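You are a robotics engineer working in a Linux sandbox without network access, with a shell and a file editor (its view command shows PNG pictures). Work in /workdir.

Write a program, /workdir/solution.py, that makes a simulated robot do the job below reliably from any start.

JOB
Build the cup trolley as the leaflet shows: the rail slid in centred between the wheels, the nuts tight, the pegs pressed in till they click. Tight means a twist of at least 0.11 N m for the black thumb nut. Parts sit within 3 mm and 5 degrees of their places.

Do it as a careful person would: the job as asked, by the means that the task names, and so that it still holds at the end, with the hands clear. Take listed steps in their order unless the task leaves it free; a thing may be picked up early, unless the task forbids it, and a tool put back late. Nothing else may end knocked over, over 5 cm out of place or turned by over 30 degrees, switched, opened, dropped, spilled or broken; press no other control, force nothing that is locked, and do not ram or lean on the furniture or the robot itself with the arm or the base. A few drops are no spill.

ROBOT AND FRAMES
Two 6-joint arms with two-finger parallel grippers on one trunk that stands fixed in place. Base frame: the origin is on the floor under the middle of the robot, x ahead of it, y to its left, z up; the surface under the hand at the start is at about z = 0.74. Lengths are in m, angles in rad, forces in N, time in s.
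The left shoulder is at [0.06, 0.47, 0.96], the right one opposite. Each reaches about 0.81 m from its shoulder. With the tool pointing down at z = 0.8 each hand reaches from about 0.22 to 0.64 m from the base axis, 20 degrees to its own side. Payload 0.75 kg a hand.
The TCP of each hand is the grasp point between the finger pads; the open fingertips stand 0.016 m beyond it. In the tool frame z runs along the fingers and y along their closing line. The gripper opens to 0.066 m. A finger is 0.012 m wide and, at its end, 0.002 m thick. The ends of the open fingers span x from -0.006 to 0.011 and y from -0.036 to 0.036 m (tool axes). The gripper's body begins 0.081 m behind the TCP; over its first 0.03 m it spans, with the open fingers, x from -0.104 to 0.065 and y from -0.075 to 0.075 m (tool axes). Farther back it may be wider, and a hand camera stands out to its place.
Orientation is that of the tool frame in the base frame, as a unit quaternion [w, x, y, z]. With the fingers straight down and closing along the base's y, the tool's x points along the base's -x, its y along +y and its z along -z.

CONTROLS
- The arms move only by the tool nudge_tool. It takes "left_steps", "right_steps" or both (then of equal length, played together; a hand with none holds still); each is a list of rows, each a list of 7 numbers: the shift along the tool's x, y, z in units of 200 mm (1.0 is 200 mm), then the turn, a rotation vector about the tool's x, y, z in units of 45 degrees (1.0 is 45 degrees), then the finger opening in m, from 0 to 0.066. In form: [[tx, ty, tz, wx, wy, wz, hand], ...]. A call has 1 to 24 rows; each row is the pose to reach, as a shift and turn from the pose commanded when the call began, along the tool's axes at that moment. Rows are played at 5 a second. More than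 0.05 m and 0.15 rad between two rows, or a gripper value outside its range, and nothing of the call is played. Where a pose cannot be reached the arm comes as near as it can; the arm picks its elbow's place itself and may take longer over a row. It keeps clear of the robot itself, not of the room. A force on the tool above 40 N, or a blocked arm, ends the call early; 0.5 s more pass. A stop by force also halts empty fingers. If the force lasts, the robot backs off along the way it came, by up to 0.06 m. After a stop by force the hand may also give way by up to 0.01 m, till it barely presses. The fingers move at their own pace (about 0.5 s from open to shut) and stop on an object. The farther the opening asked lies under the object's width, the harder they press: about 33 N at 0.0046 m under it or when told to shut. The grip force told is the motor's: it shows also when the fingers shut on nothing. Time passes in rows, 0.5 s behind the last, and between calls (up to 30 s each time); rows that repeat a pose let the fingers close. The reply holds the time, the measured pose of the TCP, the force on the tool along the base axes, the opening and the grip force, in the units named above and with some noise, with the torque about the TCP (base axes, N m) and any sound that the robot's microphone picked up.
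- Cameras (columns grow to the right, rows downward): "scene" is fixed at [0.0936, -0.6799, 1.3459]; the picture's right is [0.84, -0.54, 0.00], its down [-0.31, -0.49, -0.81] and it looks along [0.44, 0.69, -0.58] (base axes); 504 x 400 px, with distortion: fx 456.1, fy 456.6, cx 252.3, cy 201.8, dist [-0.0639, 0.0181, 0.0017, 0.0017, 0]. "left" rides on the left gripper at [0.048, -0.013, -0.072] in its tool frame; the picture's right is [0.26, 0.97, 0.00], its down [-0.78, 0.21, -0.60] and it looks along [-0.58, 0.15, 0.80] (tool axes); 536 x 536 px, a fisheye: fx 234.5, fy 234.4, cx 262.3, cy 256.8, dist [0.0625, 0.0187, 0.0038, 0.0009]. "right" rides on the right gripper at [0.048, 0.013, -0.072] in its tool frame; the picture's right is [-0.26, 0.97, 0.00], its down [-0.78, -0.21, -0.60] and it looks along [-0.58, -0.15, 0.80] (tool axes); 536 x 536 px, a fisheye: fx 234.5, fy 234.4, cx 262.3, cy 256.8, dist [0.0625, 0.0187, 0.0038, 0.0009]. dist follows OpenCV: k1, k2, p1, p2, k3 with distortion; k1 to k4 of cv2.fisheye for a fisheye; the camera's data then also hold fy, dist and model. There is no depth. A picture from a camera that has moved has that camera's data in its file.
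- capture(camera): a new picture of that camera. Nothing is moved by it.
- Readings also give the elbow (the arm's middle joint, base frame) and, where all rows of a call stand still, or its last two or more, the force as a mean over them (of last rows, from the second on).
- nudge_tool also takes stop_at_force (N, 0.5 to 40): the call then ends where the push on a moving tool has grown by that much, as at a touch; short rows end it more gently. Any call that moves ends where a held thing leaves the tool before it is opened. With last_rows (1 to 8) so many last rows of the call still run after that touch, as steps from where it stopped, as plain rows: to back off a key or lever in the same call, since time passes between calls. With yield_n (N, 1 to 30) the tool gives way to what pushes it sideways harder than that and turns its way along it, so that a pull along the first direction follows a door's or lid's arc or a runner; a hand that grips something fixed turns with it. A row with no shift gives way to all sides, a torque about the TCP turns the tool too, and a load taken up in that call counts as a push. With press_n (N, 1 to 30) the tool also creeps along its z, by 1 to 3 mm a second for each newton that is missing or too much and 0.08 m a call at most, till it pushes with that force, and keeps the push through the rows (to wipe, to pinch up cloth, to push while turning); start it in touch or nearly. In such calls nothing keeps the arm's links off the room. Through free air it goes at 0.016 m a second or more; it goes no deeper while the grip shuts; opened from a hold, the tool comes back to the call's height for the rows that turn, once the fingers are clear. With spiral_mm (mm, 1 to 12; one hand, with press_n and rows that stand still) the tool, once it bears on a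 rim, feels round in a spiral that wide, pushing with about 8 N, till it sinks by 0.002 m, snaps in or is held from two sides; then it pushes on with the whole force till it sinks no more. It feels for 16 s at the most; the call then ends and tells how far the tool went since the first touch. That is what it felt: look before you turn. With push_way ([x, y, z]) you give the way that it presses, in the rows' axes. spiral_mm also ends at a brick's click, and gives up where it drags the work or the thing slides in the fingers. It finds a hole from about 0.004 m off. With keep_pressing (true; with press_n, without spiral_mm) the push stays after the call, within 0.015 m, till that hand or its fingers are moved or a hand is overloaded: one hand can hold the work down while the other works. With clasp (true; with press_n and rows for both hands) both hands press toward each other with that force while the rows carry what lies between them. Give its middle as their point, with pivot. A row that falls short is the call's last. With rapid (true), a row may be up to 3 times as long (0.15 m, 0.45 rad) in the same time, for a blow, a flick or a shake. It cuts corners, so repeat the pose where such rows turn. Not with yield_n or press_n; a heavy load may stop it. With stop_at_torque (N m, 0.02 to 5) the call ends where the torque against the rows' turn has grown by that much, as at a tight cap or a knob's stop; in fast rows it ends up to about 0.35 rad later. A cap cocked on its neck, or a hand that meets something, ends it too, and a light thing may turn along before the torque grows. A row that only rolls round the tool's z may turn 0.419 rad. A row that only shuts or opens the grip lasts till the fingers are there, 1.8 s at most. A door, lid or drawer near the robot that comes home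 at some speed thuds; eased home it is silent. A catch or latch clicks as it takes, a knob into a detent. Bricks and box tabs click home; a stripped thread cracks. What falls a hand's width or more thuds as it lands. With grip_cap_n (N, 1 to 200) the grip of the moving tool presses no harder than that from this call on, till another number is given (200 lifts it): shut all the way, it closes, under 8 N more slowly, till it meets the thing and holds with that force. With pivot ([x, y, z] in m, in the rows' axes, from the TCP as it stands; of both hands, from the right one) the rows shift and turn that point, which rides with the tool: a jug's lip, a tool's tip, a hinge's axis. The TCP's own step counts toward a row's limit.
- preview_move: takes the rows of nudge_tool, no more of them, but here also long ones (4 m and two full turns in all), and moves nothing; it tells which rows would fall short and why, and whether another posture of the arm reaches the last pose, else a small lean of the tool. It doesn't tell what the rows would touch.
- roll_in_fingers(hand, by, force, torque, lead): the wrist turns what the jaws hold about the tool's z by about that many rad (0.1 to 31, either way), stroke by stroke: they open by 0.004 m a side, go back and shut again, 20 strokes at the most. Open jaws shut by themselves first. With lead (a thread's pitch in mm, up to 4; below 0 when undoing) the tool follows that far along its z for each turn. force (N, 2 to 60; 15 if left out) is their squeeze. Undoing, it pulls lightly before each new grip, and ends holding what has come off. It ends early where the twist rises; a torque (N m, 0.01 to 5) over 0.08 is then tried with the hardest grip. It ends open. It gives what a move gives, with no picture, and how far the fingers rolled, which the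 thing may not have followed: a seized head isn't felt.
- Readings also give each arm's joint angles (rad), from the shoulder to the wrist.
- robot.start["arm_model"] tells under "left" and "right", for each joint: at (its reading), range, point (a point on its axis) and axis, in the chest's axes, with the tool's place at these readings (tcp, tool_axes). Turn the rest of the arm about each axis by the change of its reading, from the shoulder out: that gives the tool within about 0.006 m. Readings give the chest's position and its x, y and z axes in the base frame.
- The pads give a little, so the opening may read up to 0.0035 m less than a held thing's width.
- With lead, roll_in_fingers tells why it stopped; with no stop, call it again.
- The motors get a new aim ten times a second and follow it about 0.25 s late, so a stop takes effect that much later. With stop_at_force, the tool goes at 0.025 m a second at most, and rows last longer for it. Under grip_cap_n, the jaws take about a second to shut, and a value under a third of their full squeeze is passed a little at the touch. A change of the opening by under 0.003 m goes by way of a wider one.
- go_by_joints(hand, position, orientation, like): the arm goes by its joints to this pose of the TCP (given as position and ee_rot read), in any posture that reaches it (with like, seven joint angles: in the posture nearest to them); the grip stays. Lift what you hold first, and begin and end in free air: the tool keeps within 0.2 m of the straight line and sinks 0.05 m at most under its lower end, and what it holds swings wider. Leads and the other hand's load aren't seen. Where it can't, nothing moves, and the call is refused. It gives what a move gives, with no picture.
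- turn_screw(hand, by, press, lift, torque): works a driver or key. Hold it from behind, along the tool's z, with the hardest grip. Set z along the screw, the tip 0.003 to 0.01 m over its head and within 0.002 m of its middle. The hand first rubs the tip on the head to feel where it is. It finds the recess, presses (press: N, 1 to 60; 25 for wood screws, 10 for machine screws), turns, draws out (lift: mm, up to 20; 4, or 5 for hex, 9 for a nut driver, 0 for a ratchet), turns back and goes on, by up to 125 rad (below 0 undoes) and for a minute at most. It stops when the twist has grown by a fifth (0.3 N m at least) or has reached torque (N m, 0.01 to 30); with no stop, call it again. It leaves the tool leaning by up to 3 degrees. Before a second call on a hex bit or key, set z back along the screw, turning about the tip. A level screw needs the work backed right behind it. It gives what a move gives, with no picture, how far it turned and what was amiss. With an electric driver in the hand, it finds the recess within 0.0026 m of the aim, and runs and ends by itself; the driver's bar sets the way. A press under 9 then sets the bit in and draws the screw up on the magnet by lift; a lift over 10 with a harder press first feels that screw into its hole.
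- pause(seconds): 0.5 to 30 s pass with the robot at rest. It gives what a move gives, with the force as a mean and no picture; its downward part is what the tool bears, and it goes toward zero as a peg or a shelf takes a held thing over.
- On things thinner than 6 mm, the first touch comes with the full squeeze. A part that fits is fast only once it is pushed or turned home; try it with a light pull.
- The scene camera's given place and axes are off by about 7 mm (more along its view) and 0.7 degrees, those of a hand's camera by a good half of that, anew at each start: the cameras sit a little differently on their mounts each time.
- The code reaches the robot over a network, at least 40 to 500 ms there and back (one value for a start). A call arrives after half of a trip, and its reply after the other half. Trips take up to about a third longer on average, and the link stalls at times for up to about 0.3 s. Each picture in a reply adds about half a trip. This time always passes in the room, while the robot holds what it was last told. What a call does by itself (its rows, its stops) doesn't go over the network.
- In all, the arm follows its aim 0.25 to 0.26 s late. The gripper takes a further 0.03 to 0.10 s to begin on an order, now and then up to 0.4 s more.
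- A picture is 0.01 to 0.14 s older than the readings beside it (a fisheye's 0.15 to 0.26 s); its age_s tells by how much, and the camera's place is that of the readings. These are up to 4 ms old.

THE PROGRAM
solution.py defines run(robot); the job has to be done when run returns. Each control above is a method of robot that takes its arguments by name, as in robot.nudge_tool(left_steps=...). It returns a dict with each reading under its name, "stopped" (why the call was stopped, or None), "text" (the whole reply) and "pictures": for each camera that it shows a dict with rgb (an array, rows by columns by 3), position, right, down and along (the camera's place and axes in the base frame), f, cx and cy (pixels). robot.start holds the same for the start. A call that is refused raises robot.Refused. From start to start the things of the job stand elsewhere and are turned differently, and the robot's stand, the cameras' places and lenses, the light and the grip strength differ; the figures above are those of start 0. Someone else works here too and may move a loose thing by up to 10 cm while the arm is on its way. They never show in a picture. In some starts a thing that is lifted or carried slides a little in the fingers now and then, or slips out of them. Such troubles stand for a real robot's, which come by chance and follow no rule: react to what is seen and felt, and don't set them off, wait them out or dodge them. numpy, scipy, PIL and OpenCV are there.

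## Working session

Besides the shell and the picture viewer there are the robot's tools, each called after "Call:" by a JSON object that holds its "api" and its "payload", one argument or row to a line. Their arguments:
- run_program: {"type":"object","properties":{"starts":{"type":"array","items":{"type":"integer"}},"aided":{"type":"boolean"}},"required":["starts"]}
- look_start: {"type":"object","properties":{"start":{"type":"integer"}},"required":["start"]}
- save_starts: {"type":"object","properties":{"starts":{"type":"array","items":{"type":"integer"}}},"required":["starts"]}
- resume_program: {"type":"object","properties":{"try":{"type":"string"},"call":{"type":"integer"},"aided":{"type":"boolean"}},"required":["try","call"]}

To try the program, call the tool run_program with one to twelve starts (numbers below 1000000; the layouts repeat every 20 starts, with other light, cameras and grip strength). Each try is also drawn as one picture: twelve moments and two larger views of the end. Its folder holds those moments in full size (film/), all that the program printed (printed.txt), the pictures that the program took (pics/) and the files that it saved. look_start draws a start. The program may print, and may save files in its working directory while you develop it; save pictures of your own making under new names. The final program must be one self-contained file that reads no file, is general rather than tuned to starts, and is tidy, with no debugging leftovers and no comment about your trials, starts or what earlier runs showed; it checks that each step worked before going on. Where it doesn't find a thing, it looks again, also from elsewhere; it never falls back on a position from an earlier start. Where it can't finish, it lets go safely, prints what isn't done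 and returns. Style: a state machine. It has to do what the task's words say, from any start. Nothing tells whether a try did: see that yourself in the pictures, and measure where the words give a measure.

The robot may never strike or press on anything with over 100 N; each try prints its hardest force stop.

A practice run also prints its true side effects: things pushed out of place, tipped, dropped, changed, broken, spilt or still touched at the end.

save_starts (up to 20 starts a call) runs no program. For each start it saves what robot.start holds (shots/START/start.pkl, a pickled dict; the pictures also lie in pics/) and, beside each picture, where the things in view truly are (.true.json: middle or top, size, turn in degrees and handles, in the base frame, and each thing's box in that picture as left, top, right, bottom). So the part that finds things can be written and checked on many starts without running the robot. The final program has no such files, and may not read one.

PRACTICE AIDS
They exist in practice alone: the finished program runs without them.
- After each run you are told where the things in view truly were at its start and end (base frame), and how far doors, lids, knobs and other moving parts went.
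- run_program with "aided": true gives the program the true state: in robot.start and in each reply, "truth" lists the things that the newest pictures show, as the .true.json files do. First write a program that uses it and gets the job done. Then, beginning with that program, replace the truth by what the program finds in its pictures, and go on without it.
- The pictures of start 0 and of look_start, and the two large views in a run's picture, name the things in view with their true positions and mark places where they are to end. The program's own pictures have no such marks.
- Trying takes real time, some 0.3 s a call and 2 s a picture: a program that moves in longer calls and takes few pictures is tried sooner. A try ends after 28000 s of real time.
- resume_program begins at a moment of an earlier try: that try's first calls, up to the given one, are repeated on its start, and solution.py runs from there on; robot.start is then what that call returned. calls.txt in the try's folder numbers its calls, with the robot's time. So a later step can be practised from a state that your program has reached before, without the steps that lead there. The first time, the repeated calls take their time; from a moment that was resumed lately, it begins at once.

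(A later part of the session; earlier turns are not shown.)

```bash
cd /workdir; cat src/job.py
```

```text
from hands import *


# ---------------------------------------------------------------- the job

STUD_TIP, SHOULDER, DECK_TOP, BOSS_TOP, PIN_TOUCH = MM * np.array([56, 38, 50, 62, 43])
PIN, WHEELBASE = 7 * MM, 112 * MM
PITCH, FREE_RUN, STROKE, TIGHT = 1 * MM, 36.0, 2.8, 0.11
PATIENCE, MOST_STEPS = 7, 150


class Job(Hands):
    """The steps of the leaflet as states; each does one part and names the next state."""

    def __init__(self, robot):
        super().__init__(robot)
        self.plate, self.station, self.state, self.steps = None, None, "survey", 0
        self.history = []  # dev
        self.troubles, self.loose_nut, self.turned, self.unclicked = [], None, 0.0, 0

    def step(self):
        """Runs the present state; a trouble leads to recovery, and too many without progress to giving up."""
        try:
            self.state, self.steps = getattr(self, self.state)(), self.steps + 1
        except (Trouble, ValueError, IndexError) as trouble:
            print(f"{self.state}: {trouble}")
            import traceback; isinstance(trouble, Trouble) or print(traceback.format_exc()); self.history.append(self.state)  # dev
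            self.troubles.append(self.state)
            self.state = "recover"
        if self.state != "done" and (len(self.troubles) > PATIENCE or self.steps > MOST_STEPS):
            self.state = self.give_up()

    # -- what the steps share

    def reserved(self):
        return np.vstack([stand(self.station, 0.02), lane(self.station, 0.01), track(self.plate.pose, self.station, 0.01)])

    def free_seats(self, kind, spots):
        taken = self.plate.has(kind)
        return [frame(spot + SEAT[kind] * MM * UP) for spot in spots if all(norm(spot[:2] - T[:2, 3]) > 0.01 for T in taken)]

    def build_in(self, kind, seat):
        self.plate.join(kind, seat)
        self.lost, self.troubles = None, []

    def fetch(self, parts, seat, tilts=TILTS):
        """Picks up the part that is easiest to take to a seat, by way of a stop on the table if need be."""
        parts = [part for part in parts if part.pose[2, 3] > TABLE + 3 * MM] or parts
        for _ in range(3):
            goal, things = self.plate.pose @ seat, self.things()
            move, part = min(((best_move(part, goal, things, tilts), part) for part in parts), key=lambda o: o[0].cost)
            if move.cost > 12:
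                cost, first, stopping = min((best_stop(part, goal, things, self.ground, self.reserved(), tilts) + (part,)
                                             for part in parts), key=lambda o: o[0])
                if cost + 4 < move.cost:
                    self.shift(stopping, first)
                    continue
            if np.isfinite(move.cost):
                arm = self.pick(part, move)
                return arm, frame(seat[:3, 3], self.plate.pose[:3, :3].T @ move.goal[:3, :3])
        raise Trouble(f"no way to bring the {parts[0].kind}")

    def over(self, arm, seat, height, base=None):
        """The tool's pose that holds its part over a seat on the trolley or another base, at a height above the table."""
        return (base or self.plate).pose @ raised(seat, height - seat[2, 3]) @ inv(arm.grasp)

    def see(self, arm, base=None):
        """A look at the trolley or another base, which must be about where it was."""
        base = base or self.plate
        view = self.look(arm, base)
        if view.support.get(base, 0) < 0.4:
            raise Trouble(f"the {base.kind} isn't where it was")
        return view

    def align(self, arm, target, base=None):
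        """Looks and corrects till the held part is where it should be, as the trolley stands."""
        for _ in range(3):
            self.see(arm, base)
            off = norm(gap(arm.tool, target())[:2])
            self.body.reach(arm, target())
            if off < 4 * MM:
                break

    def work_in(self, arm, at, rim, radius, swing=0.0, depth=2.5 * MM, push=3.2):
        """Lowers the held part past a rim; while it bears on that, moves it about under a light push. Tells if it sank."""
        def sunk():
            print(f"   sunk {-gap(at(rim), arm.tool)[2] / MM:.1f}", gap(at(rim), arm.tool)[:2] / MM)  # dev
            return gap(at(rim), arm.tool)[2] < -depth

        way = line(arm.tool, at(rim + 3 * MM), 2.5 * MM) + line(at(rim + 3 * MM), at(rim - 2 * MM), 0.8 * MM)
        self.body.press(arm, way + way[-1:] * 3, [0] * len(way) + [0.7, 1.4, 2])
        for size in (1, 2):
            if sunk():
                return True
            middle = (at(rim) @ arm.grasp)[:3, 3]
            self.body.press(arm, twisted(wiggled(at(rim - MM), size * radius), middle, size * swing), push)
        return sunk()

    def enter(self, arm, at, rim, radius, base=None, **options):
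        """Works the held part in past a rim; where it doesn't go, lifts it and takes new aim."""
        for _ in range(4):
            if self.work_in(arm, at, rim, radius, **options):
                return
            self.body.go(arm, at(rim + 5 * MM), 0.004)
            self.align(arm, lambda: at(rim + 4 * MM), base)
        raise Trouble(f"the {arm.held.kind} doesn't go in")

    def face_station(self, part):
        """Names that end of a long part its front which points more the station's way."""
        if abs(wrapped(yaw_of(part.pose) - yaw_of(self.station))) > np.pi / 2:
            part.turn_round()
            self.world.add(part, (2 * MM, 2 * MM, 2 * DEG))

    def stands_well(self):
        """Whether the trolley can be built where the plate stands."""
        plate = self.plate
        return station_strain(plate.pose, 0) < station_strain(self.station, 8 * MM) + 5 \
            and not in_the_way(plate, plate.pose, self.world.parts, 4 * MM)

    def right_way_round(self, view, seat):
        """The deck's seat, turned so that its peg holes lie as a view shows them."""
        return max((seat, seat @ frame(R=rot_z(np.pi))),
                   key=lambda place: Outline(view, Part("deck", self.plate.pose @ place), self.world.parts).support())

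    def find_on(self, view, kind, seat, most):
        """Looks for a part on its seat or up to a height over it; gives the support and how far it lies from the seat."""
        fits = []
        for z in np.arange(0, most + MM, 2 * MM):
            part = Part(kind, self.plate.pose @ raised(seat, z))
            support = fit_alone([view], part, self.world.parts, part.pose, np.r_[0.5, 0.5, 2, 1, 1, 1] * MM, (4, 3, 2, 2))
            fits.append((support, gap(self.plate.pose @ seat, part.pose)[:3]))
        return max(fits, key=lambda fit: fit[0] - 150 * norm(fit[1][:2]))

    # -- the states

    def survey(self):
        """Finds every part that isn't built in yet; looks again from elsewhere while one is missing."""
        world, views = self.world, []
        trolley = [self.plate] if self.plate and self.plate.joined else []
        built = [kind for part in trolley for kind in ["plate"] + [joined for joined, _ in part.joined]]
        wanted = {kind: count - built.count(kind) for kind, count in COUNT.items()}
        for aside in ASIDES:
            views += self.look_round(aside)
            self.ground = survey(world, views, wanted, trolley, self.misses)
            missing = [kind for kind, count in wanted.items() if len(world.of_kind(kind)) < count]
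            if not missing:
                break
            print("missing", missing)  # dev
        else:
            raise Trouble("can't find the " + ", ".join(missing))
        self.plate = world.of_kind("plate")[0]
        if self.plate.has("rail"):
            return "nuts" if self.plate.has("deck") else "centre_rail"
        if not (trolley and self.stands_well()):
            self.station = choose_station(self.plate, world, self.ground)
        return "set_plate"

    def recover(self):
        """Frees the hands after a trouble."""
        for arm in self.arms.values():
            if arm.held:
                self.put_aside(arm)
            elif arm.tool[2, 3] < TABLE + 0.1:
                self.body.grip(arm, min(max(arm.width + 0.008, 0.029), OPEN), 2)
                self.body.lift(arm, 0.05)
        if self.lost and self.lost is self.plate:
            if not self.plate.joined:
                self.world.remove(self.plate)
            self.lost = None
        return "search" if self.lost else "survey"

    def put_aside(self, arm):
        """Sets down what a hand holds: a peg in its holder, other parts where there is room, failing that where they are."""
        part = arm.held
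        if part is self.plate:
            self.leave(arm)
        elif not self.holds(arm, part.kind) or self.troubles[-2:] == ["recover"] * 2:
            self.let_go(arm)
        elif part.kind == "peg" and self.troubles[-1] != "recover":
            self.return_peg(arm)
        else:
            self.body.lift(arm, 0.03, 0.008)
            part.pose = arm.tool @ arm.grasp
            places = [(cost + 20 * norm(place[:2, 3] - part.xy) + strain(arm.hand, place @ inv(arm.grasp)), place)
                      for place, cost in free_places(part, self.things(), self.ground, self.reserved())]
            if not places:
                raise Trouble(f"there is no room for the {part.kind}")
            self.put(arm, min(places, key=lambda offer: offer[0])[1])

    def search(self):
        """Looks for a lost part round the place where it left the fingers; it may have fallen on its seat."""
        part, plate, self.lost = self.lost, self.plate, None
        broken_off = [state for state in self.troubles if state not in ("recover", "search")][-1]
        if part in self.world.parts:
            self.world.remove(part)
        views = self.look_closely(part.xy, plate)
        support, place = hunt(views, part, self.world.parts), inv(plate.pose) @ part.pose
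        print(f"   hunt {part.kind} {support:.2f}", place[:3, 3] / MM, turn_of(place[:3, :3]) / DEG)  # dev
        if support < 0.4 or part.pose[2, 2] < np.cos(35 * DEG):
            return "survey"
        if not self.take_as_seated(part.kind, place, views[0]):
            if part.pose[2, 3] < TABLE + 3 * MM:
                part.pose = on_table(*part.xy, yaw_of(part.pose))
            self.world.add(part, (2 * MM, 2 * MM, 2 * DEG))
        return broken_off

    def take_as_seated(self, kind, place, view):
        """Builds in a part that was found at a place on the trolley, if that is its seat; a nut may be just on its stud."""
        spots = STUDS if kind in ("spacer", "wheel", "nut") else [place[:3, 3] * (kind == "rail", 0, 0)]
        for seat in self.free_seats(kind, spots):
            off = place[:3, 3] - seat[:3, 3]
            if kind != "peg" and norm(off[:2]) < 3 * MM and -4 * MM < off[2] < (9 if kind == "nut" else 3) * MM \
                    and (kind in ROUND or abs(place[1, 0]) < 0.05 and abs(seat[0, 3]) < 0.05):
                self.build_in(kind, self.right_way_round(view, seat) if kind == "deck" else seat)
                if kind == "nut":
                    arms = sorted(self.arms.values(), key=lambda arm: norm((self.plate.pose @ seat)[:3, 3] - shoulder(arm.hand)))
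                    self.loose_nut, self.turned = (arms[0], seat), 0.0
                return True
        return False

    def return_peg(self, arm):
        holder, pegs = self.world.of_kind("holder")[0], self.world.of_kind("peg")
        seats = [frame((x, 0, 0), rot_z(turn)) for x in PEG_ROW for turn in HEADINGS
                 if all(norm(apply(holder.pose, (x, 0, 0))[:2] - peg.xy) > 0.01 for peg in pegs)]
        points = hand_points(opening_for("peg"))
        seat = min(seats, key=lambda seat: stance_cost(arm.hand, [self.over(arm, seat, 0, holder)], points, self.things())[0])
        at = partial(self.over, arm, seat, base=holder)
        self.travel(arm, at(PIN + 15 * MM))
        self.align(arm, lambda: at(PIN + 4 * MM), holder)
        self.enter(arm, at, PIN, 0.9 * MM, holder, depth=2 * MM, push=2.2)
        self.body.go(arm, at(0), 0.002, free=False)
        self.leave(arm)

    def set_plate(self):
        """Slides the plate to the station; in stages, if no hand can hold it all the way."""
        plate = self.plate
        self.face_station(plate)
        if self.stands_well():
            self.station = plate.pose
            return "spacers"
        if in_the_way(plate, self.station, self.world.parts, 14 * MM):
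            return "clear"
        way = slide_way(plate.pose, self.station)
        moves = [best_move(plate, place, self.things()) for place in (way[-1], way[2 * len(way) // 3], way[len(way) // 3])]
        self.slide(plate, moves[np.argmin([move.cost + (-3 if move.grip == "axle" else 6) * k for k, move in enumerate(moves)])])
        return "set_plate"

    def clear(self):
        """Moves aside a part that lies where the trolley is to be built."""
        blocking = in_the_way(self.plate, self.station, self.world.parts, 14 * MM)
        if not blocking:
            return "set_plate"
        if any(part.kind == "holder" for part in blocking):
            raise Trouble("the peg holder is in the way")
        offers = [best_stop(part, raised(self.station, 0.04), self.things(), self.ground, self.reserved(),
                            TILTS[:1] if part.kind == "nut" else TILTS) + (part,) for part in blocking]
        _, move, part = min(offers, key=lambda offer: offer[0])
        self.shift(part, move)
        return "set_plate"

    def spacers(self):
        return "spacers" if self.slip_on("spacer") else "wheels"

    def wheels(self):
        return "wheels" if self.slip_on("wheel") else "rail"

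    def slip_on(self, kind):
        """Puts a spacer or a wheel on the next axle; tells whether there was one."""
        seats = self.free_seats(kind, STUDS)
        if not seats:
            return False
        arm, seat = self.fetch(self.world.of_kind(kind), seats[0])
        at = partial(self.over, arm, seat)
        self.travel(arm, at(STUD_TIP + 12 * MM))
        self.align(arm, lambda: at(STUD_TIP + 5 * MM))
        self.enter(arm, at, STUD_TIP, 1.3 * MM, push=2.2)
        self.enter(arm, at, SHOULDER, 1.1 * MM, swing=6 * DEG)
        self.body.go(arm, at(seat[2, 3] + 2 * MM), 0.004, free=False)
        print("   down", gap(at(seat[2, 3]), arm.tool)[:3] / MM)  # dev
        self.let_go(arm)
        support, off = self.find_on(self.see(arm), "spacer top" if kind == "spacer" else kind, seat, 8 * MM)
        print(f"   seat {support:.2f}", off / MM)  # dev
        if support < 0.55 or off[2] > 3 * MM:
            raise Trouble(f"the {kind} isn't on its seat")
        self.build_in(kind, seat)
        return True

    def feed_tilt(self):
        return min(TILTS[:4], key=lambda tilt: feed_strain(self.plate.pose, tilt, 6 * MM))

    def rail(self):
        """Slides the rail in till it lies in both pairs of wheels; its front comes to each pair from a little above."""
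        if self.plate.has("rail"):
            return "centre_rail"
        body, plate, rail = self.body, self.plate, self.world.of_kind("rail")[0]
        self.face_station(rail)
        arm, seat = self.fetch([rail], frame((RAIL_START, 0, SEAT["rail"] * MM)), [self.feed_tilt()])

        def at(front, lift):
            slope = (lift - 0.7 * MM) / (front + WHEELBASE / 2) if front > 0 else 0
            return plate.pose @ frame((front, 0, seat[2, 3] + lift), rot_y(-slope)) @ frame((-0.11, 0, 0)) @ inv(arm.grasp)

        self.travel(arm, at(RAIL_START + 0.11, 15 * MM))
        self.align(arm, lambda: at(RAIL_START + 0.11, 3 * MM))
        for pair in (-WHEELBASE / 2, WHEELBASE / 2):
            for lift in MM * np.array([0, 2.5, -2, 4.5, -3.5, 0]):
                body.go(arm, at(pair - 15 * MM, lift + 2 * MM), 0.006, free=pair < 0)
                self.align(arm, lambda: at(pair - 14 * MM, lift + 2 * MM))
                before = plate.pose  # dev
                fronts = np.arange(-13, 7, 1.2)
                lifts = np.interp(fronts, (-9, -5, 0), (lift + 2 * MM, lift - MM, lift / 2 + 0.5 * MM))
                body.follow(arm, [at(pair + front * MM, z) for front, z in zip(fronts, lifts)], free=False)
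                self.see(arm)
                front = apply(inv(plate.pose) @ rail.pose, (0.11, 0, 0))[0]
                print(f"   pair {(front - pair) / MM:.1f}", gap(before, plate.pose)[:2] / MM)  # dev
                if front > pair - 3.5 * MM:
                    break
            else:
                body.go(arm, at(RAIL_START + 0.11, MM), 0.006, free=False)
                raise Trouble("the rail doesn't go between the wheels")
        body.go(arm, at(WHEELBASE / 2 + 13 * MM, 0), 0.003, free=False)
        self.build_in("rail", frame(((inv(plate.pose) @ self.let_go(arm).pose)[0, 3], 0, seat[2, 3])))
        return "centre_rail"

    def rail_offset(self, view):
        """How far the rail lies from the middle, by its ends in a view."""
        plate = self.plate
        seat = plate.take_off("rail")
        rail = Part("rail", plate.pose @ seat)
        support = fit_alone([view], rail, [plate], plate.pose, (10 * MM, 0.3 * MM, 0.3 * MM, 1e-4, 1e-4, 1e-4), (12, 8, 5, 3, 2, 2))
        offset = apply(inv(plate.pose), rail.pose[:3, 3])[0]
        plate.join("rail", frame((offset, 0, seat[2, 3])))
        print(f"   rail {support:.2f} {offset / MM:.1f}")  # dev
        return offset

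    def centre_rail(self):
        """Takes the rail by its end and moves it to the middle."""
        body, plate, arm, tilt = self.body, self.plate, self.use("right"), self.feed_tilt()

        def at(offset):
            return grasp_pose("rail", apply(plate.pose, (offset - 0.098, 0, SEAT["rail"] * MM)), yaw_of(plate.pose), tilt)

        body.retrack(arm)
        self.travel(arm, raised(at(plate.has("rail")[0][0, 3]), 0.035), opening_for("rail"))
        for near_enough in MM * np.array([1.3, 1.3, 1.5, 1.8, 2, 2]):
            offset = self.rail_offset(self.see(arm))
            if abs(offset) < near_enough:
                return "pad" if len(plate.has("nut")) == len(STUDS) else "deck"
            body.go(arm, at(offset), 0.007)
            body.reach(arm, at(offset))
            body.grip(arm, 0, 2)
            start, shift = arm.tool, -offset - np.sign(offset) * 0.7 * MM
            body.go(arm, nudged(start, np.r_[shift * plate.pose[:3, 0], 0, 0, 0]), 0.004, free=False)
            offset += gap(start, arm.tool)[:3] @ plate.pose[:3, 0]
            plate.join("rail", frame((offset, 0, plate.take_off("rail")[2, 3])))
            body.grip(arm, opening_for("rail"), 2)
            body.lift(arm, 0.035)
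        raise Trouble("the rail doesn't stay in the middle")

    def vantage(self, arm, view, T):
        """The pose beside T from which the camera sees most of the trolley past the held part."""
        offers = []
        for far in (0.065, 0.085):
            for way in np.arange(12) * 30 * DEG:
                aside = nudged(T, np.r_[rot_z(way)[:, 0] * far, 0, 0, 0])
                view.pose, arm.held.pose = aside @ arm.calibration.mount, aside @ arm.grasp
                outline = Outline(view, self.plate, self.world.parts + [arm.held])
                if len(outline.P) > 20 and np.isfinite(strain(arm.hand, aside)):
                    W = apply(self.plate.pose, outline.P)
                    g = view.pull(W, outline.project()[1])
                    J = np.c_[g[:, :2], np.cross(W - self.plate.pose[:3, 3], g)[:, 2] / 0.06]
                    offers.append((far * np.trace(np.linalg.inv(J.T @ J + np.eye(3))), aside))
        return min(offers, key=lambda offer: offer[0])[1]

    def deck(self):
        """Lowers the deck onto the studs, aiming by a view from aside, as it hides them from above."""
        body, plate = self.body, self.plate
        if plate.has("deck"):
            return "nuts"
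        arm, seat = self.fetch(self.world.of_kind("deck"), frame(SEAT["deck"] * MM * UP))
        at = partial(self.over, arm, seat)
        view = self.look(arm)
        self.travel(arm, self.vantage(arm, view, at(STUD_TIP + 12 * MM)))
        for _ in range(5):
            self.see(arm)
            body.go(arm, at(STUD_TIP + 7 * MM), 0.012)
            self.look(arm)
            body.reach(arm, at(STUD_TIP + 4 * MM))
            if self.work_in(arm, at, STUD_TIP, 1.5 * MM, 1 * DEG):
                body.go(arm, at(SHOULDER), 0.002, free=False)
                print("   down", gap(at(SHOULDER), arm.tool)[:3] / MM)  # dev
            self.look(arm)
            if arm.held.pose[2, 3] < TABLE + SHOULDER + 6 * MM:
                break
            body.go(arm, at(STUD_TIP + 12 * MM), 0.006)
            body.go(arm, self.vantage(arm, view, at(STUD_TIP + 12 * MM)), 0.012)
        else:
            raise Trouble("the deck doesn't go onto the studs")
        self.let_go(arm)
        plate.join("deck", seat)
        view = self.look(arm, plate)
        plate.take_off("deck")
        support, off = self.find_on(view, "deck", seat, 4 * MM)
        print(f"   deck {support:.2f}", off / MM)  # dev
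        if support < 0.5 or off[2] > 3 * MM:
            raise Trouble("the deck doesn't lie on its seat")
        self.build_in("deck", self.right_way_round(view, seat))
        return "nuts"

    def nuts(self):
        """Sets a nut on the next stud and gives it a first turn."""
        if self.loose_nut:
            return "tighten"
        seats = self.free_seats("nut", STUDS)
        if not seats:
            return "pad" if self.plate.has("pad") else "centre_rail"
        arm, seat = self.fetch(self.world.of_kind("nut"), seats[0], TILTS[:1])

        def at(height, twist):
            turn = arm.calibration.reading(self.over(arm, seat, height))[5] - twist
            return self.over(arm, seat @ frame(R=rot_z(turn)), height)

        self.travel(arm, at(STUD_TIP + 12 * MM, 0.3 - STROKE))
        self.align(arm, lambda: at(STUD_TIP + 4 * MM, 0.1 - STROKE))
        twists = np.arange(0.2 - STROKE, STROKE - 0.1, 0.13)
        depths = 1.3 * np.arange(len(twists)) - 3.5
        self.body.press(arm, [at(STUD_TIP - MM * min(depth, 2), twist) for depth, twist in zip(depths, twists)],
                        2.2 * ramp(depths, 2, 5))
        arm.held, self.loose_nut, self.turned = None, (arm, seat), twists[-1] - twists[0]
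        self.plate.join("nut", raised(seat, 5 * MM))
        return "tighten"

    def tighten(self):
        """Screws the loose nut down stroke by stroke, near its seat in short steps, till it resists three fresh grips."""
        if not self.loose_nut:
            return "nuts"
        body, plate, (arm, seat), firm = self.body, self.plate, self.loose_nut, 0

        def at(height):
            T = grasp_pose("nut", apply(plate.pose, (seat[0, 3], seat[1, 3], height - MM)), 0, 0)
            return T @ frame(R=rot_z(-STROKE - arm.calibration.reading(T)[5]))

        if norm(gap(arm.tool, at(STUD_TIP))[:3]) > 0.015:
            body.retrack(self.use(arm.hand))
            self.travel(arm, at(STUD_TIP + 0.02), 0.029)
        for _ in range(20):
            body.grip(arm, 0.029)
            if firm == 3:
                body.lift(arm, 0.04)
                self.loose_nut, self.troubles = None, []
                return "nuts"
            body.roll(arm, -STROKE)
            view = self.see(arm)
            plate.take_off("nut")
            support, off = self.find_on(view, "nut", seat, 6 * MM)
            print(f"   nut {support:.2f}", off / MM, gap(arm.tool, at(seat[2, 3] + off[2]))[:3] / MM, end=" ")  # dev
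            if support < 0.4:
                self.loose_nut, self.lost = None, Part("nut", plate.pose @ seat)
                raise Trouble("the nut isn't on its stud")
            plate.join("nut", raised(seat, off[2] * (not firm)))
            body.reach(arm, at(seat[2, 3] + off[2]), 0.7 * MM, 1.5 * MM, 3)
            body.grip(arm, 0)
            if self.holds(arm, "nut"):
                if off[2] > 4.8 * MM:
                    body.press(arm, [arm.tool], [2.2])
                free = min(FREE_RUN - self.turned, 2 * np.pi * (off[2] - 0.8 * MM) / PITCH)
                firm += self.turn_nut(arm, free) and (off[2] < 1.6 * MM or self.turned > FREE_RUN)
                self.turned += arm.q[5] + STROKE
                print(f"turned {self.turned:.1f}", end="")  # dev
            print()  # dev
        raise Trouble("the nut doesn't get tight")

    def turn_nut(self, arm, free):
        """One stroke, fast as far as the nut surely runs free; tells whether it ended at a twist that is tight."""
        if free > 0.5:
            self.body.roll(arm, min(STROKE, arm.aim[5] + free), rest=0)
            print(f"[{free:.1f}] {arm.twist:.2f}", end=" ")  # dev
        while arm.aim[5] < STROKE - 0.01 and self.holds(arm, "nut"):
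            self.body.roll(arm, min(STROKE, arm.aim[5] + 0.35), rest=0)
            print(f"{arm.twist:.2f}", end=" ")  # dev
            if arm.twist > TIGHT + 0.01:
                return True
        return False

    def pad(self):
        """Sets the cork pad over the deck's boss."""
        if self.plate.has("pad"):
            return "pegs"
        arm, seat = self.fetch(self.world.of_kind("pad"), frame(SEAT["pad"] * MM * UP))
        at = partial(self.over, arm, seat)
        self.travel(arm, at(BOSS_TOP + 15 * MM))
        self.align(arm, lambda: at(BOSS_TOP + 5 * MM))
        self.enter(arm, at, BOSS_TOP, 1.5 * MM)
        self.body.go(arm, at(DECK_TOP - 2 * MM), 0.002, free=False)
        print("   down", gap(at(DECK_TOP), arm.tool)[:3] / MM)  # dev
        if gap(at(DECK_TOP), arm.tool)[2] > 2 * MM:
            self.body.press(arm, wiggled(at(DECK_TOP), MM), 5)
        self.let_go(arm)
        support, off = self.find_on(self.see(arm), "pad", seat, 12 * MM)
        print(f"   pad {support:.2f}", off / MM)  # dev
        if support < 0.45 or off[2] > 3 * MM:
            raise Trouble("the pad doesn't lie on the deck")
        self.build_in("pad", seat)
        return "pegs"

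    def pegs(self):
        """Stands a peg in the next hole and presses it in."""
        body, plate = self.body, self.plate
        seats = self.free_seats("peg", PEG_HOLES @ plate.has("deck")[0][:3, :3].T)
        if not seats:
            return "finish"
        arm, seat = self.fetch(self.world.of_kind("peg"), seats[0])
        at = partial(self.over, arm, seat)
        self.travel(arm, at(PIN_TOUCH + 15 * MM))
        body.clicked = False
        for _ in range(4):
            self.align(arm, lambda: at(PIN_TOUCH + 4 * MM))
            self.enter(arm, at, PIN_TOUCH, 0.9 * MM, depth=2 * MM, push=2.2)
            if self.press_home(arm, at):
                break
            body.go(arm, at(PIN_TOUCH + 5 * MM), 0.004)
        else:
            raise Trouble("the peg doesn't find its hole")
        body.go(arm, at(seat[2, 3]), free=False)
        self.let_go(arm)
        self.build_in("peg", seat)
        if not body.clicked:
            self.unclicked += 1
        view = self.see(arm)  # dev
        plate.take_off("peg")  # dev
        print("   lean", self.lean_of([view], seat))  # dev
        plate.join("peg", seat)  # dev
        return "pegs"

    def press_home(self, arm, at):
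        """Sets the held peg upright and presses it, ever harder, till it clicks; tells whether it is in its hole."""
        body = self.body
        if not body.clicked:
            self.see(arm)
        for force in range(5, 25, 2):
            if body.clicked:
                break
            aim = at(PIN_TOUCH - 4.5 * MM)
            way = [aim] * 2 if force < 16 else wiggled(aim, 0.5 * MM)
            body.press(arm, way, [force - 1] + [force] * (len(way) - 1))
            print("   press", force, gap(at(0), arm.tool)[:3] / MM)  # dev
            if force > 6 and gap(at(PIN_TOUCH), arm.tool)[2] > -2.5 * MM and not body.clicked:
                return False
        return True

    def lean_of(self, views, seat):  # dev
        mouth = self.plate.pose @ frame((seat[0, 3], seat[1, 3], DECK_TOP))  # dev
        peg, fits = Part("peg", mouth), []  # dev
        for lean in bench_grid((-9, -9), (10, 10), 4.5).reshape(-1, 2) * DEG:  # dev
            peg.pose = mouth @ frame(R=spin(np.r_[lean, 0])) @ frame((0, 0, seat[2, 3] - DECK_TOP))  # dev
            support = fit_alone(views, peg, self.world.parts, peg.pose @ frame((0, 0, DECK_TOP - seat[2, 3])), (0.3 * MM, 0.3 * MM, 0.3 * MM, 5 * DEG, 5 * DEG, 1e-4), (5, 3, 2))  # dev
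            fits.append((round(support, 2), np.cross(UP, peg.pose[:3, 2])[:2] / DEG))  # dev
        return max(fits, key=lambda fit: fit[0])  # dev

    def finish(self):
        """Takes the hands clear."""
        for arm in self.arms.values():
            self.park(arm)
        print(f"not done: {self.unclicked} of the pegs didn't click" if self.unclicked else "the trolley is built")
        return "done"

    def give_up(self):
        """Lets go safely, and tells what isn't done."""
        for arm in self.arms.values():
            for release in (self.put_aside, self.let_go):
                with suppress(Trouble):
                    if arm.held:
                        release(arm)
            with suppress(Trouble):
                self.body.grip(arm, max(arm.opening, 0.029), 2)
                self.park(arm)
        left = [f"{COUNT[kind] - built} x {kind}" for kind in SEAT
                for built in [len(self.plate.has(kind)) if self.plate else 0] if built < COUNT[kind]]
        print("not done:", ", ".join(left + ["tightening a nut"] * bool(self.loose_nut)) or "taking the hands clear")
        return "done"


def run(robot):
    job = Job(robot)
    while job.state != "done":
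        job.step()
```

```bash
cd /workdir; cat src/hands.py src/survey.py
```

```text
from plan import *


# ---------------------------------------------------------------- looking, picking and putting

LOOKOUTS = [(0.36, 0.34, 0.97, 0, 20), (0.52, 0.29, 0.97, 5, 0), (0.50, 0.10, 0.97, 15, 35), (0.36, 0.07, 0.96, 5, 0)]
ASIDES = [(0, 0, 0, 0, 0), (-0.03, 0.06, 0.02, 0, -35), (0.01, -0.02, -0.04, 5, 18)]
PLAY = {  # how far a part may have moved in the fingers, in mm and degrees along the tool's axes: as a rule, and after a slip
    "rail": ((0.05, 0.4, 0.05, 0.02, 1.5, 0.7), (4, 0.5, 4, 0.02, 10, 3)),
    "deck": ((2, 0.5, 1, 1, 2, 2), (4, 0.5, 4, 2, 10, 6)),
    "peg": ((0.15, 0.4, 0.05, 0.3, 3, 0.1), (2, 0.5, 3, 0.3, 10, 0.1)),
    "ring": ((2, 0.5, 1, 0.1, 0.1, 0.1), (3, 0.5, 3, 0.1, 0.1, 0.1))}


def lookout(hand, x, y, z, tilt=0, turn=0):
    p = (x, y * SIDE[hand], z)
    return pointing(p, bearing(hand, p) + turn * DEG * SIDE[hand], tilt * DEG)


class Hands:
    """What the robot can do with the parts on its table."""

    def __init__(self, robot):
        self.world = World()
        self.body = Body(robot, self.world)
        self.arms, self.ground = self.body.arms, None
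        self.lost, self.misses = None, []

    def things(self):
        return self.world.parts + ([self.ground] if self.ground else [])

    # -- moving about

    def travel(self, arm, T, opening=None):
        """Takes the hand over everything on the table to a pose."""
        if not arm.reaches(T):
            raise Trouble("the hand doesn't reach so far")
        points, margin, step = hand_points(max(arm.width, opening or 0)), 0.02, 0.035
        if arm.held:
            points = np.vstack([points, apply(arm.grasp, underside(arm.held))])
            margin, step = (0.022, 0.03) if arm.held.kind in ROUND else (0.035, 0.02)
        way = way_over(arm.tool, T, arm.hand, points, self.things(), margin, step) if self.ground else line(arm.tool, T, 0.04)
        if opening is not None:
            arm.opening = opening
        if not self.body.follow(arm, way):
            raise Trouble("the arm was stopped on its way")

    def park(self, arm):
        T = lookout(arm.hand, 0.28, 0.42, 0.98)
        if norm(gap(arm.tool, T)[:3]) > 0.05:
            self.travel(arm, T)

    def use(self, hand):
        """Gives an arm the table to itself."""
        for arm in self.arms.values():
            if arm.hand != hand:
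                self.park(arm)
        return self.arms[hand]

    # -- looking

    def look_round(self, aside):
        """Pictures of the whole table from both hands, with the marks of parts in them."""
        views = []
        for hand, order in (("right", 1), ("left", -1)):
            arm, seen = self.use(hand), []
            self.body.retrack(arm)
            for place in LOOKOUTS[::order]:
                self.travel(arm, lookout(hand, *np.add(place, aside)), OPEN)
                seen.append(self.body.snap(arm))
            if not self.ground:
                arm.calibration.mount = fit_mount(seen, nominal_mount(hand))
            views += seen[::-order]
        for view in views:
            view.mask_hand(self.world.arms[view.hand].mount, OPEN)
            self.world.locate(view)
            view.colours, plan = colours(view)[0], Plan(view)
            view.marks = [Mark(view, kind, *found) for kind in LOOKS for found in plan.find(kind, LIKELY)]
        return views

    def look_closely(self, xy, *loose):
        """Pictures of one place from three sides."""
        arm, views = self.use(min(SIDE, key=lambda hand: norm(xy - shoulder(hand)[:2]))), []
        self.body.retrack(arm)
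        for aside in ((-0.02, -0.06, 0), (-0.02, 0.06, 0), (-0.09, 0, 0)):
            p = at_height(xy, 0.15) + rot_z(bearing(arm.hand, xy)) @ aside
            poses = [pointing(p, bearing(arm.hand, p), tilt) for tilt in TILTS]
            self.travel(arm, poses[stance_cost(arm.hand, poses, hand_points(OPEN), self.things()).argmin()], OPEN)
            views.append(self.look(arm, *loose))
        return views

    def look(self, arm, *loose):
        """Takes a picture and fits the map to it; loose parts may have shifted a little."""
        world, view = self.world, self.body.snap(arm)
        held = [arm.held] if arm.held else []
        for part in held:
            part.pose = view.tool @ arm.grasp
        for part in loose:
            world.add(part, (3 * MM, 3 * MM, 3 * DEG))
        for peg in [part for part in held + list(loose) if part.kind == "peg"]:
            view.unmask(apply(peg.pose, (0, 0, 61 * MM)), 6 * MM)
        world.solve([view], world.outlines(view, held), (9, 7, 5, 4, 3))
        for outline in world.outlines(view, held):
            if outline.part in loose and outline.support() < 0.6:
                outline.part.pose = outline.search(12 * MM, 14 * DEG * (outline.part.radius > 0.1))[1]
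                world.add(outline.part, (3 * MM, 3 * MM, 3 * DEG))
                world.solve([view], world.outlines(view, held), (5, 4, 3))
        outlines = [outline for outline in world.outlines(view, held) if outline.support() > 0.35]
        world.solve([view], outlines, (3, 2, 2))
        world.commit()
        arm.calibration.slip = view.slip
        view.support = {outline.part: outline.support() for outline in outlines}
        if arm.held:
            self.see_held(arm, view)
        return view

    def see_held(self, arm, view):
        """Finds how the part lies in the fingers: much as before, unless a slip fits the picture clearly better."""
        part, fits = arm.held, []
        pinch = view.tool @ frame((3.5 * MM, 0, (16 - GRIPS[part.kind][3]) * MM))
        steady, slipped = np.array(PLAY.get(part.kind, PLAY["ring"])) * np.repeat((MM, DEG), 3)
        tries = [(0, 0, steady, (6, 5, 4, 3, 2, 2), 0)]
        tries += [(x, z, slipped, (12, 9, 7, 5, 4, 3, 2, 2), 0.15) for z in (0, 5) for x in (0, -4, 4)]
        for x, z, spread, reaches, doubt in tries:
            aside = np.r_[view.tool[:3, :3] @ (x * MM, 0, z * MM), 0, 0, 0]
            part.pose = nudged(view.tool @ arm.grasp, aside)
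            support = fit_alone([view], part, [], nudged(pinch, aside), spread, reaches)
            fits.append((support - doubt, support, part.pose))
            if support > 0.8:
                break
        _, view.held, part.pose = max(fits, key=lambda fit: fit[0])
        if view.held < 0.3 or not self.holds(arm, part.kind):
            raise Trouble(f"the {part.kind} isn't properly in the fingers")
        arm.grasp = inv(view.tool) @ part.pose

    # -- picking and putting

    @staticmethod
    def holds(arm, kind):
        return abs(arm.width - (GRIPS[kind][0] - 1) * MM) < 4 * MM

    def take_hold(self, part, move):
        """Closes the fingers on a part; gives the arm."""
        if move.hand is None:
            raise Trouble(f"no way to move the {part.kind}")
        arm, body = self.use(move.hand), self.body
        body.retrack(arm)
        self.travel(arm, raised(part.pose @ move.grasp, 0.04), opening_for(move.grip))
        view = self.look(arm, part)
        if view.support.get(part, 0) < 0.45 and len(Outline(view, part, self.world.parts).P) > 15:
            self.misses.append(Part(part.kind, part.pose))
            raise Trouble(f"the {part.kind} isn't where it was")
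        T = part.pose @ move.grasp
        body.follow(arm, line(arm.tool, raised(T, 0.025)) + line(raised(T, 0.025), T, 0.007))
        body.reach(arm, T, 1.3 * MM, 1.2 * MM, 4)
        print("   at", gap(T, arm.tool)[:3] / MM)  # dev
        body.grip(arm, 0, 2)
        view = self.look(arm, part)
        self.world.remove(part)
        arm.held, arm.grip, arm.grasp = part, move.grip, inv(view.tool) @ part.pose
        if not self.holds(arm, move.grip):
            raise Trouble(f"the fingers missed the {part.kind}")
        if part.kind in ("spacer", "wheel", "nut"):
            self.see_held(arm, view)
        return arm

    def pick(self, part, move):
        arm = self.take_hold(part, move)
        if part.kind == "deck":
            self.draw_near(arm)
        self.body.lift(arm, 0.03 if part.kind in ROUND else 0.045, 0.008)
        return arm

    def draw_near(self, arm):
        """Slides a heavy part over the table, by the clearest way, to where the arm can lift it."""
        xy, P = arm.held.xy, apply(arm.held.pose, underside(arm.held))
        excess = norm(xy - shoulder(arm.hand)[:2]) - 0.615
        if excess > 0.01:
            ways = [-excess / np.cos(a) * rot_z(bearing(arm.hand, xy) + a)[:, 0] for a in np.arange(-45, 46, 15) * DEG]
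            way = max(ways, key=lambda d: min(clearances(np.array([P + d / 2, P + d]), self.things()).min(), 0.01) - 0.1 * norm(d))
            self.body.go(arm, nudged(arm.tool, np.r_[way + 2 * MM * UP, 0, 0, 0]), 0.008, free=False)

    def let_go(self, arm):
        """Opens the fingers and takes them straight up; the part counts as lost till it is seen in its place."""
        self.lost, arm.held = arm.held, None
        self.lost.pose = arm.tool @ arm.grasp
        self.body.grip(arm, opening_for(arm.grip), 2)
        self.body.lift(arm, 0.04)
        return self.lost

    def put(self, arm, place):
        """Sets the held part down on the table."""
        self.travel(arm, raised(place, 0.04) @ inv(arm.grasp))
        self.body.go(arm, raised(place, -0.5 * MM) @ inv(arm.grasp), 0.006, free=False)
        self.leave(arm)

    def leave(self, arm):
        """Lets go of a part that stands on the table, and looks where it is."""
        part = self.let_go(arm)
        part.pose = on_table(*part.xy, yaw_of(part.pose))
        if self.look(arm, self.world.add(part)).support.get(part, 0) < 0.45:
            raise Trouble(f"the {part.kind} isn't where it was put")
        self.lost = None

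    def slide(self, plate, move):
        """Pulls the plate over the table, as it is too heavy to lift at arm's length."""
        arm = self.take_hold(plate, move)
        self.body.follow(arm, [T @ inv(arm.grasp) for T in slide_way(plate.pose, move.goal)], free=False)
        self.leave(arm)

    def shift(self, part, move):
        self.put(self.pick(part, move), move.goal)
from world import *


# ---------------------------------------------------------------- the first look round

SURE, LIKELY = 0.8, 0.62


def pair_up(world, marks, search, gate):
    """Gives each mark the part that it shows, after the common shift that explains most marks."""
    places = [mark.pose()[:2, 3] for mark in marks]
    offers = [(k, part, part.xy - places[k]) for k, mark in enumerate(marks) for part in world.of_kind(mark.kind)
              if norm(part.xy - places[k]) < search + 3 * gate]
    best, chosen = -1, {}
    for anchor, _, shift in [o for o in offers if norm(o[2]) < search] + [(None, None, np.zeros(2))]:
        pairs, worth = {}, -(norm(shift) / max(search, MM)) ** 2 / 2
        for k, part, d in sorted(offers, key=lambda o: norm(o[2] - shift)):
            slack = gate * (2.5 if LOOKS[part.kind][2] else 1)
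            slack += 0 if anchor is None else 0.08 * norm(places[k] - places[anchor])
            if norm(d - shift) < slack and k not in pairs and part not in pairs.values():
                pairs[k] = part
                worth += marks[k].score ** 3 * (1 - (norm(d - shift) / slack) ** 2 / 2)
        if worth > best:
            best, chosen = worth, pairs
    for k, mark in enumerate(marks):
        mark.part = chosen.get(k)


def map_marks(world, views, search):
    """Puts on the map whatever the views' colours show, one view after the other."""
    def fit(reaches):
        world.solve(views, [mark for view in views for mark in view.marks if mark.part], reaches)

    def adopt(view):
        for mark in view.marks:
            if mark.part is None and mark.score > SURE:
                mark.part = world.add(Part(mark.kind, mark.pose()), 3 * LOOSE)

    for view in views:
        for mark in view.marks:
            mark.part = None
    for view in views:
        pair_up(world, [mark for mark in view.marks if mark.score > SURE - 0.1], search, 0.009)
        fit((20, 10, 5))
        pair_up(world, view.marks, 0, 0.009)
        adopt(view)
        fit((5, 3))
    for _ in range(2):
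        for part in world.parts[::-1]:
            twins = [other for other in world.of_kind(part.kind) if other is not part]
            if any(norm(other.xy - part.xy) < 0.8 * MM * LOOKS[part.kind][0][1] for other in twins):
                world.remove(part)
        for view in views:
            pair_up(world, view.marks, 0, 0.009)
        fit((4, 3, 2))


def tape_line(views):
    """The yellow tape that marks off the other kit, as y at x = 0.45 and its slope."""
    xy = bench_grid((0.25, 0.2), (0.68, 0.6))
    seen, tape = np.zeros((2,) + xy.shape[:2])
    for view in views:
        px = view.pixels(at_height(xy, 0))
        seen += view.shows(px)
        tape += view.shows(px) * classes(view.sample(view.colours, px))["tape"]
    tape = cv2.blur(tape / np.maximum(seen, 1), (5, 1))
    lines = []
    for slope in np.arange(-0.3, 0.31, 0.02):
        steps = np.round(slope * (xy[:, 0, 0] - 0.45) / CELL).astype(int)
        along = np.mean([np.roll(row, -step) for row, step in zip(tape, steps)], 0)
        lines.append((along.max(), xy[0, along.argmax(), 1], slope))
    strength, y, slope = max(lines)
    return (y, slope) if strength > 0.25 else (BENCH[1, 1], 0.0)


class Ground:
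    """Where the table was seen bare, and how high what stands elsewhere may be."""

    def __init__(self, views):
        self.xy = bench_grid()
        votes = np.zeros(self.xy.shape[:2])
        for view in views:
            px = view.pixels(at_height(self.xy, 0))
            look = classes(view.sample(view.colours, px))
            near = norm(at_height(self.xy, 0) - view.pose[:3, 3]) < 0.55
            votes = np.maximum(votes, view.shows(px) * near * np.maximum(look["table"], look["tape"]))
        self.bare = cv2.medianBlur((votes > 0.6).astype(np.uint8), 3)
        self.tape = tape_line(views)

    def cells(self, image, xy):
        at = np.clip(np.round((xy - BENCH[0]) / CELL).astype(int), 0, np.array(image.shape) - 1)
        return image[at[..., 0], at[..., 1]]

    def bare_round(self, part):
        """The share of bare table round a part."""
        P = at_height(bench_grid(part.xy - 0.13, part.xy + 0.13, 3 * MM), 0)
        return self.cells(self.bare, P[np.abs(part.distance(P) - 10 * MM) < 4 * MM][:, :2]).mean()

    def raise_walls(self, parts):
        """What is neither bare table nor a part, far back or beyond the tape, is taken to stand tall."""
        covered = np.min([part.distance(at_height(self.xy, 0)) for part in parts], 0) < 8 * MM
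        self.table = cv2.morphologyEx(self.bare | covered, cv2.MORPH_CLOSE, np.ones((7, 7), np.uint8))
        self.inside = CELL * cv2.distanceTransform(np.uint8(self.table * (self.ours(self.xy) > 0)), cv2.DIST_L2, 5)
        before = self.table[np.abs(self.xy[:, 0, 0] - 0.42) < 0.14].mean(0) > 0.6
        back = (self.table == 0) & (self.xy[..., 0] > 0.56) & (self.ours(self.xy) > -0.1) & (before | (self.xy[..., 1] > 0))
        run = np.zeros(back.shape, np.float32)
        for k in range(1, len(run)):
            run[k] = back[k] * (run[k - 1] + CELL)
        walls = np.maximum(np.minimum(2.5 * run, 0.22), 0.07 * (self.table == 0) * (self.ours(self.xy) < 0))
        self.walls = cv2.dilate(walls.astype(np.float32), np.ones((3, 11), np.uint8))

    def distance(self, P):
        """How far points lie over the leaflet and the other kit."""
        walls = self.cells(self.walls, P[..., :2])
        return np.where(walls > 0, P[..., 2] - TABLE - walls, np.inf)

    def ours(self, xy):
        """How far points lie on this side of the tape."""
        return self.tape[0] + self.tape[1] * (xy[..., 0] - 0.45) - xy[..., 1]


def worth(part, views, outlines, known, misses):
    """How sure it is that a part is what it seems: by colour, or by its outline if it was known; less where a close look missed it."""
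    scores = sorted(mark.score for view in views for mark in view.marks if mark.part is part)[::-1] + [0, 0]
    support = sorted(outline.support() for outline in outlines if outline.part is part)[::-1] + [0, 0]
    by_colour = (0.7 * scores[0] + 0.3 * scores[1]) * (0.5 + 0.3 * support[0] + 0.2 * support[1])
    missed = sum(miss.kind == part.kind and norm(miss.xy - part.xy) < 0.015 for miss in misses)
    return max(by_colour, 0.75 * support[1] * (part in known)) * 0.8 ** missed


def sift(world, worths, wanted, trolley):
    """Keeps the surest parts of each kind, and none that lies within a larger one."""
    kept = []
    for kind in ("plate", "deck", "rail", "holder", "pad", "wheel", "nut", "spacer"):
        for part in sorted(world.of_kind(kind), key=worths.get, reverse=True):
            part.worth = worths[part]  # dev
            if part in trolley or (worths[part] > 0.5 and sum(other.kind == kind for other in kept) < wanted[kind]
                                   and all(other.distance(part.pose[:3, 3]) > 4 * MM for other in kept)):
                kept.append(part)
            else:
                world.remove(part)


def find_pegs(world, views, count):
    """Puts on the map the pegs that stand in the holder."""
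    pegs = [Part("peg", holder.pose @ frame((x, 0, 0))) for holder in world.of_kind("holder") for x in PEG_ROW]
    support = {peg: max(outline.support() * ramp(len(outline.P), 10, 35) for outline in (Outline(view, peg, pegs) for view in views))
               for peg in pegs}
    for peg in sorted(pegs, key=support.get, reverse=True)[:count]:
        print(f"   peg {support[peg]:.2f}")  # dev
        if support[peg] > 0.4:
            world.add(peg, (2 * MM, 2 * MM, 0.1))


def survey(world, views, wanted, trolley, misses):
    """Finds the loose parts, the trolley if it is begun, and the arms' errors in views from above; gives the ground."""
    for part in world.of_kind("peg"):
        world.remove(part)
    known = world.parts[:]
    for part in known:
        world.add(part, (5 * MM, 5 * MM, 5 * DEG))
    for view in views:
        view.marks = [mark for mark in view.marks if not any(part.covers(mark, view) for part in trolley)]
    map_marks(world, views, 0.01 if known else 0.07)
    ground = Ground(views)
    for part in world.parts[:]:
        if part not in known and (ground.ours(part.xy) < -0.13 or ground.bare_round(part) < 0.6):
            world.remove(part)
    for reaches in ((5, 4, 3), (3, 2, 2), (2, 2)):
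        outlines = [outline for view in views for outline in world.outlines(view)]
        marks = [mark for view in views for mark in view.marks if mark.part in world.parts]
        world.solve(views, outlines + marks, reaches)
        if reaches[0] == 3:
            worths = {part: worth(part, views, outlines, known, misses) for part in world.parts}
            sift(world, {part: worths[part] * (0.8 if ground.ours(part.xy) < -15 * MM else 1) for part in worths}, wanted, trolley)
    world.commit()
    ground.raise_walls(world.parts)
    find_pegs(world, views, wanted["peg"])
    return ground


def hunt(views, part, others):
    """Finds where a part that fell has come to rest, by the edges that the other parts don't explain; gives the support."""
    for view in views:
        view.strike_out(np.vstack([view.pixels(apply(other.pose, Outline(view, other, others, 1).P)) for other in others]))
    far, turn = (0.096, 0) if part.kind in ROUND else (0.024, 10 * DEG)
    leans = [(0, 0)] if part.kind in ROUND else [(0, 0), (0, 0.1), (0, -0.1)] + [(0.2, 0), (-0.2, 0)] * (part.kind == "deck")
    offers, fits, R = [], [], rot_z(yaw_of(part.pose))
    for xy in bench_grid(part.xy - far, part.xy + far + MM, 0.024).reshape(-1, 2):
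        near = min(other.distance(at_height(xy, 0)) for other in others) < part.radius
        for height in np.arange(0, 0.051, 0.0125)[:5 if near else 1]:
            for lean in leans[:None if height else 1]:
                part.pose = frame(at_height(xy, height), R @ spin((*lean, 0)))
                offers += [outline.search(12 * MM, turn) for outline in (Outline(view, part) for view in views[:2])
                           if len(outline.P) > 15]
    for _, pose in sorted(offers, key=lambda offer: -offer[0])[:25]:
        part.pose = pose
        fit_alone(views, part, others, pose, np.repeat((6 * MM, 10 * DEG), 3), (9, 7, 5, 4, 3, 3, 2, 2))
        fits.append((np.mean([Outline(view, part).support() for view in views]) * part.pose[2, 2], part.pose))
    support, part.pose = max(fits, key=lambda fit: fit[0], default=(0, part.pose))
    return support
```

```bash
cd /workdir; cat tools/dropper.py tools/runner.py tools/tb.sh; tail -30 runs/030_start54/log.txt; ls runs/030_start54; tail -5 runs/030_start54/printed.txt; tail -5 runs/030_start54/calls.txt; tail -20 mem.log
```

```text
import sys; sys.path.insert(0,'/workdir/tools')
from dbg import *
import hands, job
def rig(H,kinds,seed,p=1.0):
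    rng=np.random.default_rng(seed); done={}
    def due(arm):
        k=arm.held and arm.held.kind
        return k in kinds and H.state.startswith(k) and done.get((k,len(H.plate.has(k))),0)<1
    def drop(arm):
        k=arm.held.kind; done[(k,len(H.plate.has(k)))]=1
        print('DROP',k,apply(inv(H.plate.pose),(arm.tool@arm.grasp)[:3,3])/MM); H.body.grip(arm,arm.width+0.008,3); H.body.grip(arm,0,2); H.history=[]
        raise Trouble('dropped')
    tr0=Hands.travel
    def travel(self,arm,T,opening=None):
        if not due(arm): return tr0(self,arm,T,opening)
        f0=Body.follow
        def follow(b,a,way,**kw):
            Body.follow=f0; d=np.array([norm(W[:2,3]-way[-1][:2,3]) for W in way]); want=rng.choice([0,0,0.015,0.03,0.06])
            if want: k=int(np.argmax(d<want)); W=way[k]; way=way[:k]+[nudged(W,np.r_[rng.normal(0,0.004,2),0,0,0,0])]
            f0(b,a,way)
            if not want and a.held.kind!='deck': H.align(a,lambda:T)
            drop(a)
        Body.follow=follow
        try: tr0(self,arm,T,opening)
        finally: Body.follow=f0
    Hands.travel=travel
    h0=job.hunt
    def hunt(views,part,others):
        pickle.dump(([(v.rgb.astype(np.uint8),v.pose,v.clear,v.focal,v.centre,v.dist) for v in views],part.kind,part.pose,[(o.kind,o.pose,o.joined) for o in others],H.body.robot.truth),open(f'hunt{H.body.robot.n}.pkl','wb'))
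        s=h0(views,part,others); t=[t for t in H.body.robot.truth if NAME.get(t['name'])==part.kind]
        print('   truth',[(apply(inv(H.plate.pose),t['centre'])/MM).round().tolist()+[t['tilt']] for t in t if norm(np.array(t['centre'][:2])-H.plate.xy)<0.2])
        cv2.imwrite(f'h_{H.body.robot.n}.png',np.hstack([crop(v,v.pixels(part.pose[:3,3]),110,1.8,[Outline(v,part).project()[0]],gamma=0.75) for v in views])); return s
    job.hunt=hunt
def run(robot):
    robot=Tap(robot); H=Job(robot); s=int(os.getcwd().split('start')[-1])
    play(H,'spacers',20,5)
    if s%2==0: rig(H,('spacer','wheel','rail'),s); play(H,'deck',70,5)
    else:
        rig(H,('deck','nut','pad'),s); H.state='deck'
        t0=Job.tighten
        def tighten(self):
            if not self.loose_nut: return 'nuts'
            arm=self.loose_nut[0]; self.body.grip(arm,0.029); self.body.lift(arm,0.04); self.loose_nut=None; self.troubles=[]; return 'nuts'
        Job.tighten=tighten; Job.centre_rail=lambda self:'pad' if len(self.plate.has('nut'))==4 else 'deck'
        sv=Job.survey
        def survey(self):
            r=sv(self); return 'deck' if r=='set_plate' else r
        Job.survey=survey
        play(H,'pegs',70,5)
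import sys; sys.path.insert(0,'/workdir/tools')
from dbg import *
def run(robot):
    robot=Tap(robot); H=Job(robot); play(H,'done',90,5)
#!/bin/bash
# troubles of a run with context
for d in /workdir/runs/$1*; do echo "#### $d"; grep -E -B${2:-3} -A${3:-0} "^[a-z_]+: |^missing|STOPPED|Traceback|hunt|lost track" $d/log.txt | grep -v "^  T\|^--" | cut -c1-${4:-150}; done
   peg 0.96
   peg 0.83
   peg 0.76
missing ['spacer']
survey: can't find the spacer
== 186 recover t 454
  T plate[403,-12,28]y-70t0 spacer[360,32,16]y-154t0
== 186 survey t 454
  T plate[403,-12,28]y-70t0 spacer[360,32,16]y-154t0
   peg 0.75
   peg 0.74
   peg 0.69
missing ['spacer']
   peg 0.92
   peg 0.86
   peg 0.75
missing ['spacer']
   peg 0.97
   peg 0.86
   peg 0.74
missing ['spacer']
survey: can't find the spacer
== 240 recover t 605
  T plate[403,-12,28]y-70t0 spacer[360,32,16]y-154t0
== 240 survey t 605
  T plate[403,-12,28]y-70t0 spacer[360,32,16]y-154t0
   peg 0.72
   peg 0.69
   peg 0.58
missing ['spacer', 'wheel']
calls.pkl
calls.txt
film
film.png
h_78.png
hunt78.pkl
log.txt
looks.pkl
o_23.png
o_28.png
o_34.png
o_37.png
o_40.png
o_46.png
o_49.png
o_53.png
o_57.png
o_59.png
o_62.png
o_65.png
o_74.png
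o_76.png
o_78.png
pics
printed.txt
solution.py
state132.pkl
state186.pkl
state20.pkl
state240.pkl
state34.pkl
state46.pkl
state57.pkl
state69.pkl
state71.pkl
state78.pkl
spacers [] cpu 27 wall 181
272 699.7 s capture
273 702.6 s nudge_tool
274 702.8 s capture
275 705.6 s nudge_tool
276 705.8 s capture
15:39:28 2363 1.78 5
15:39:48 2431 1.43 5
15:40:08 2494 1.70 5
15:40:28 2536 1.42 5
15:40:48 2599 1.31 5
15:41:09 2610 1.16 5
15:41:29 2691 0.98 5
15:41:49 2780 0.92 5
15:42:09 1081 0.72 4
15:42:29 1099 0.52 4
15:42:49 1182 0.45 3
15:43:09 347 0.45 2
15:43:29 351 0.32 2
15:43:49 361 0.45 2
15:44:09 482 0.84 1
15:44:29 411 0.60 1
15:44:49 370 0.43 1
15:45:09 369 0.30 1
15:45:29 361 0.22 1
15:45:49 353 0.16 1
```

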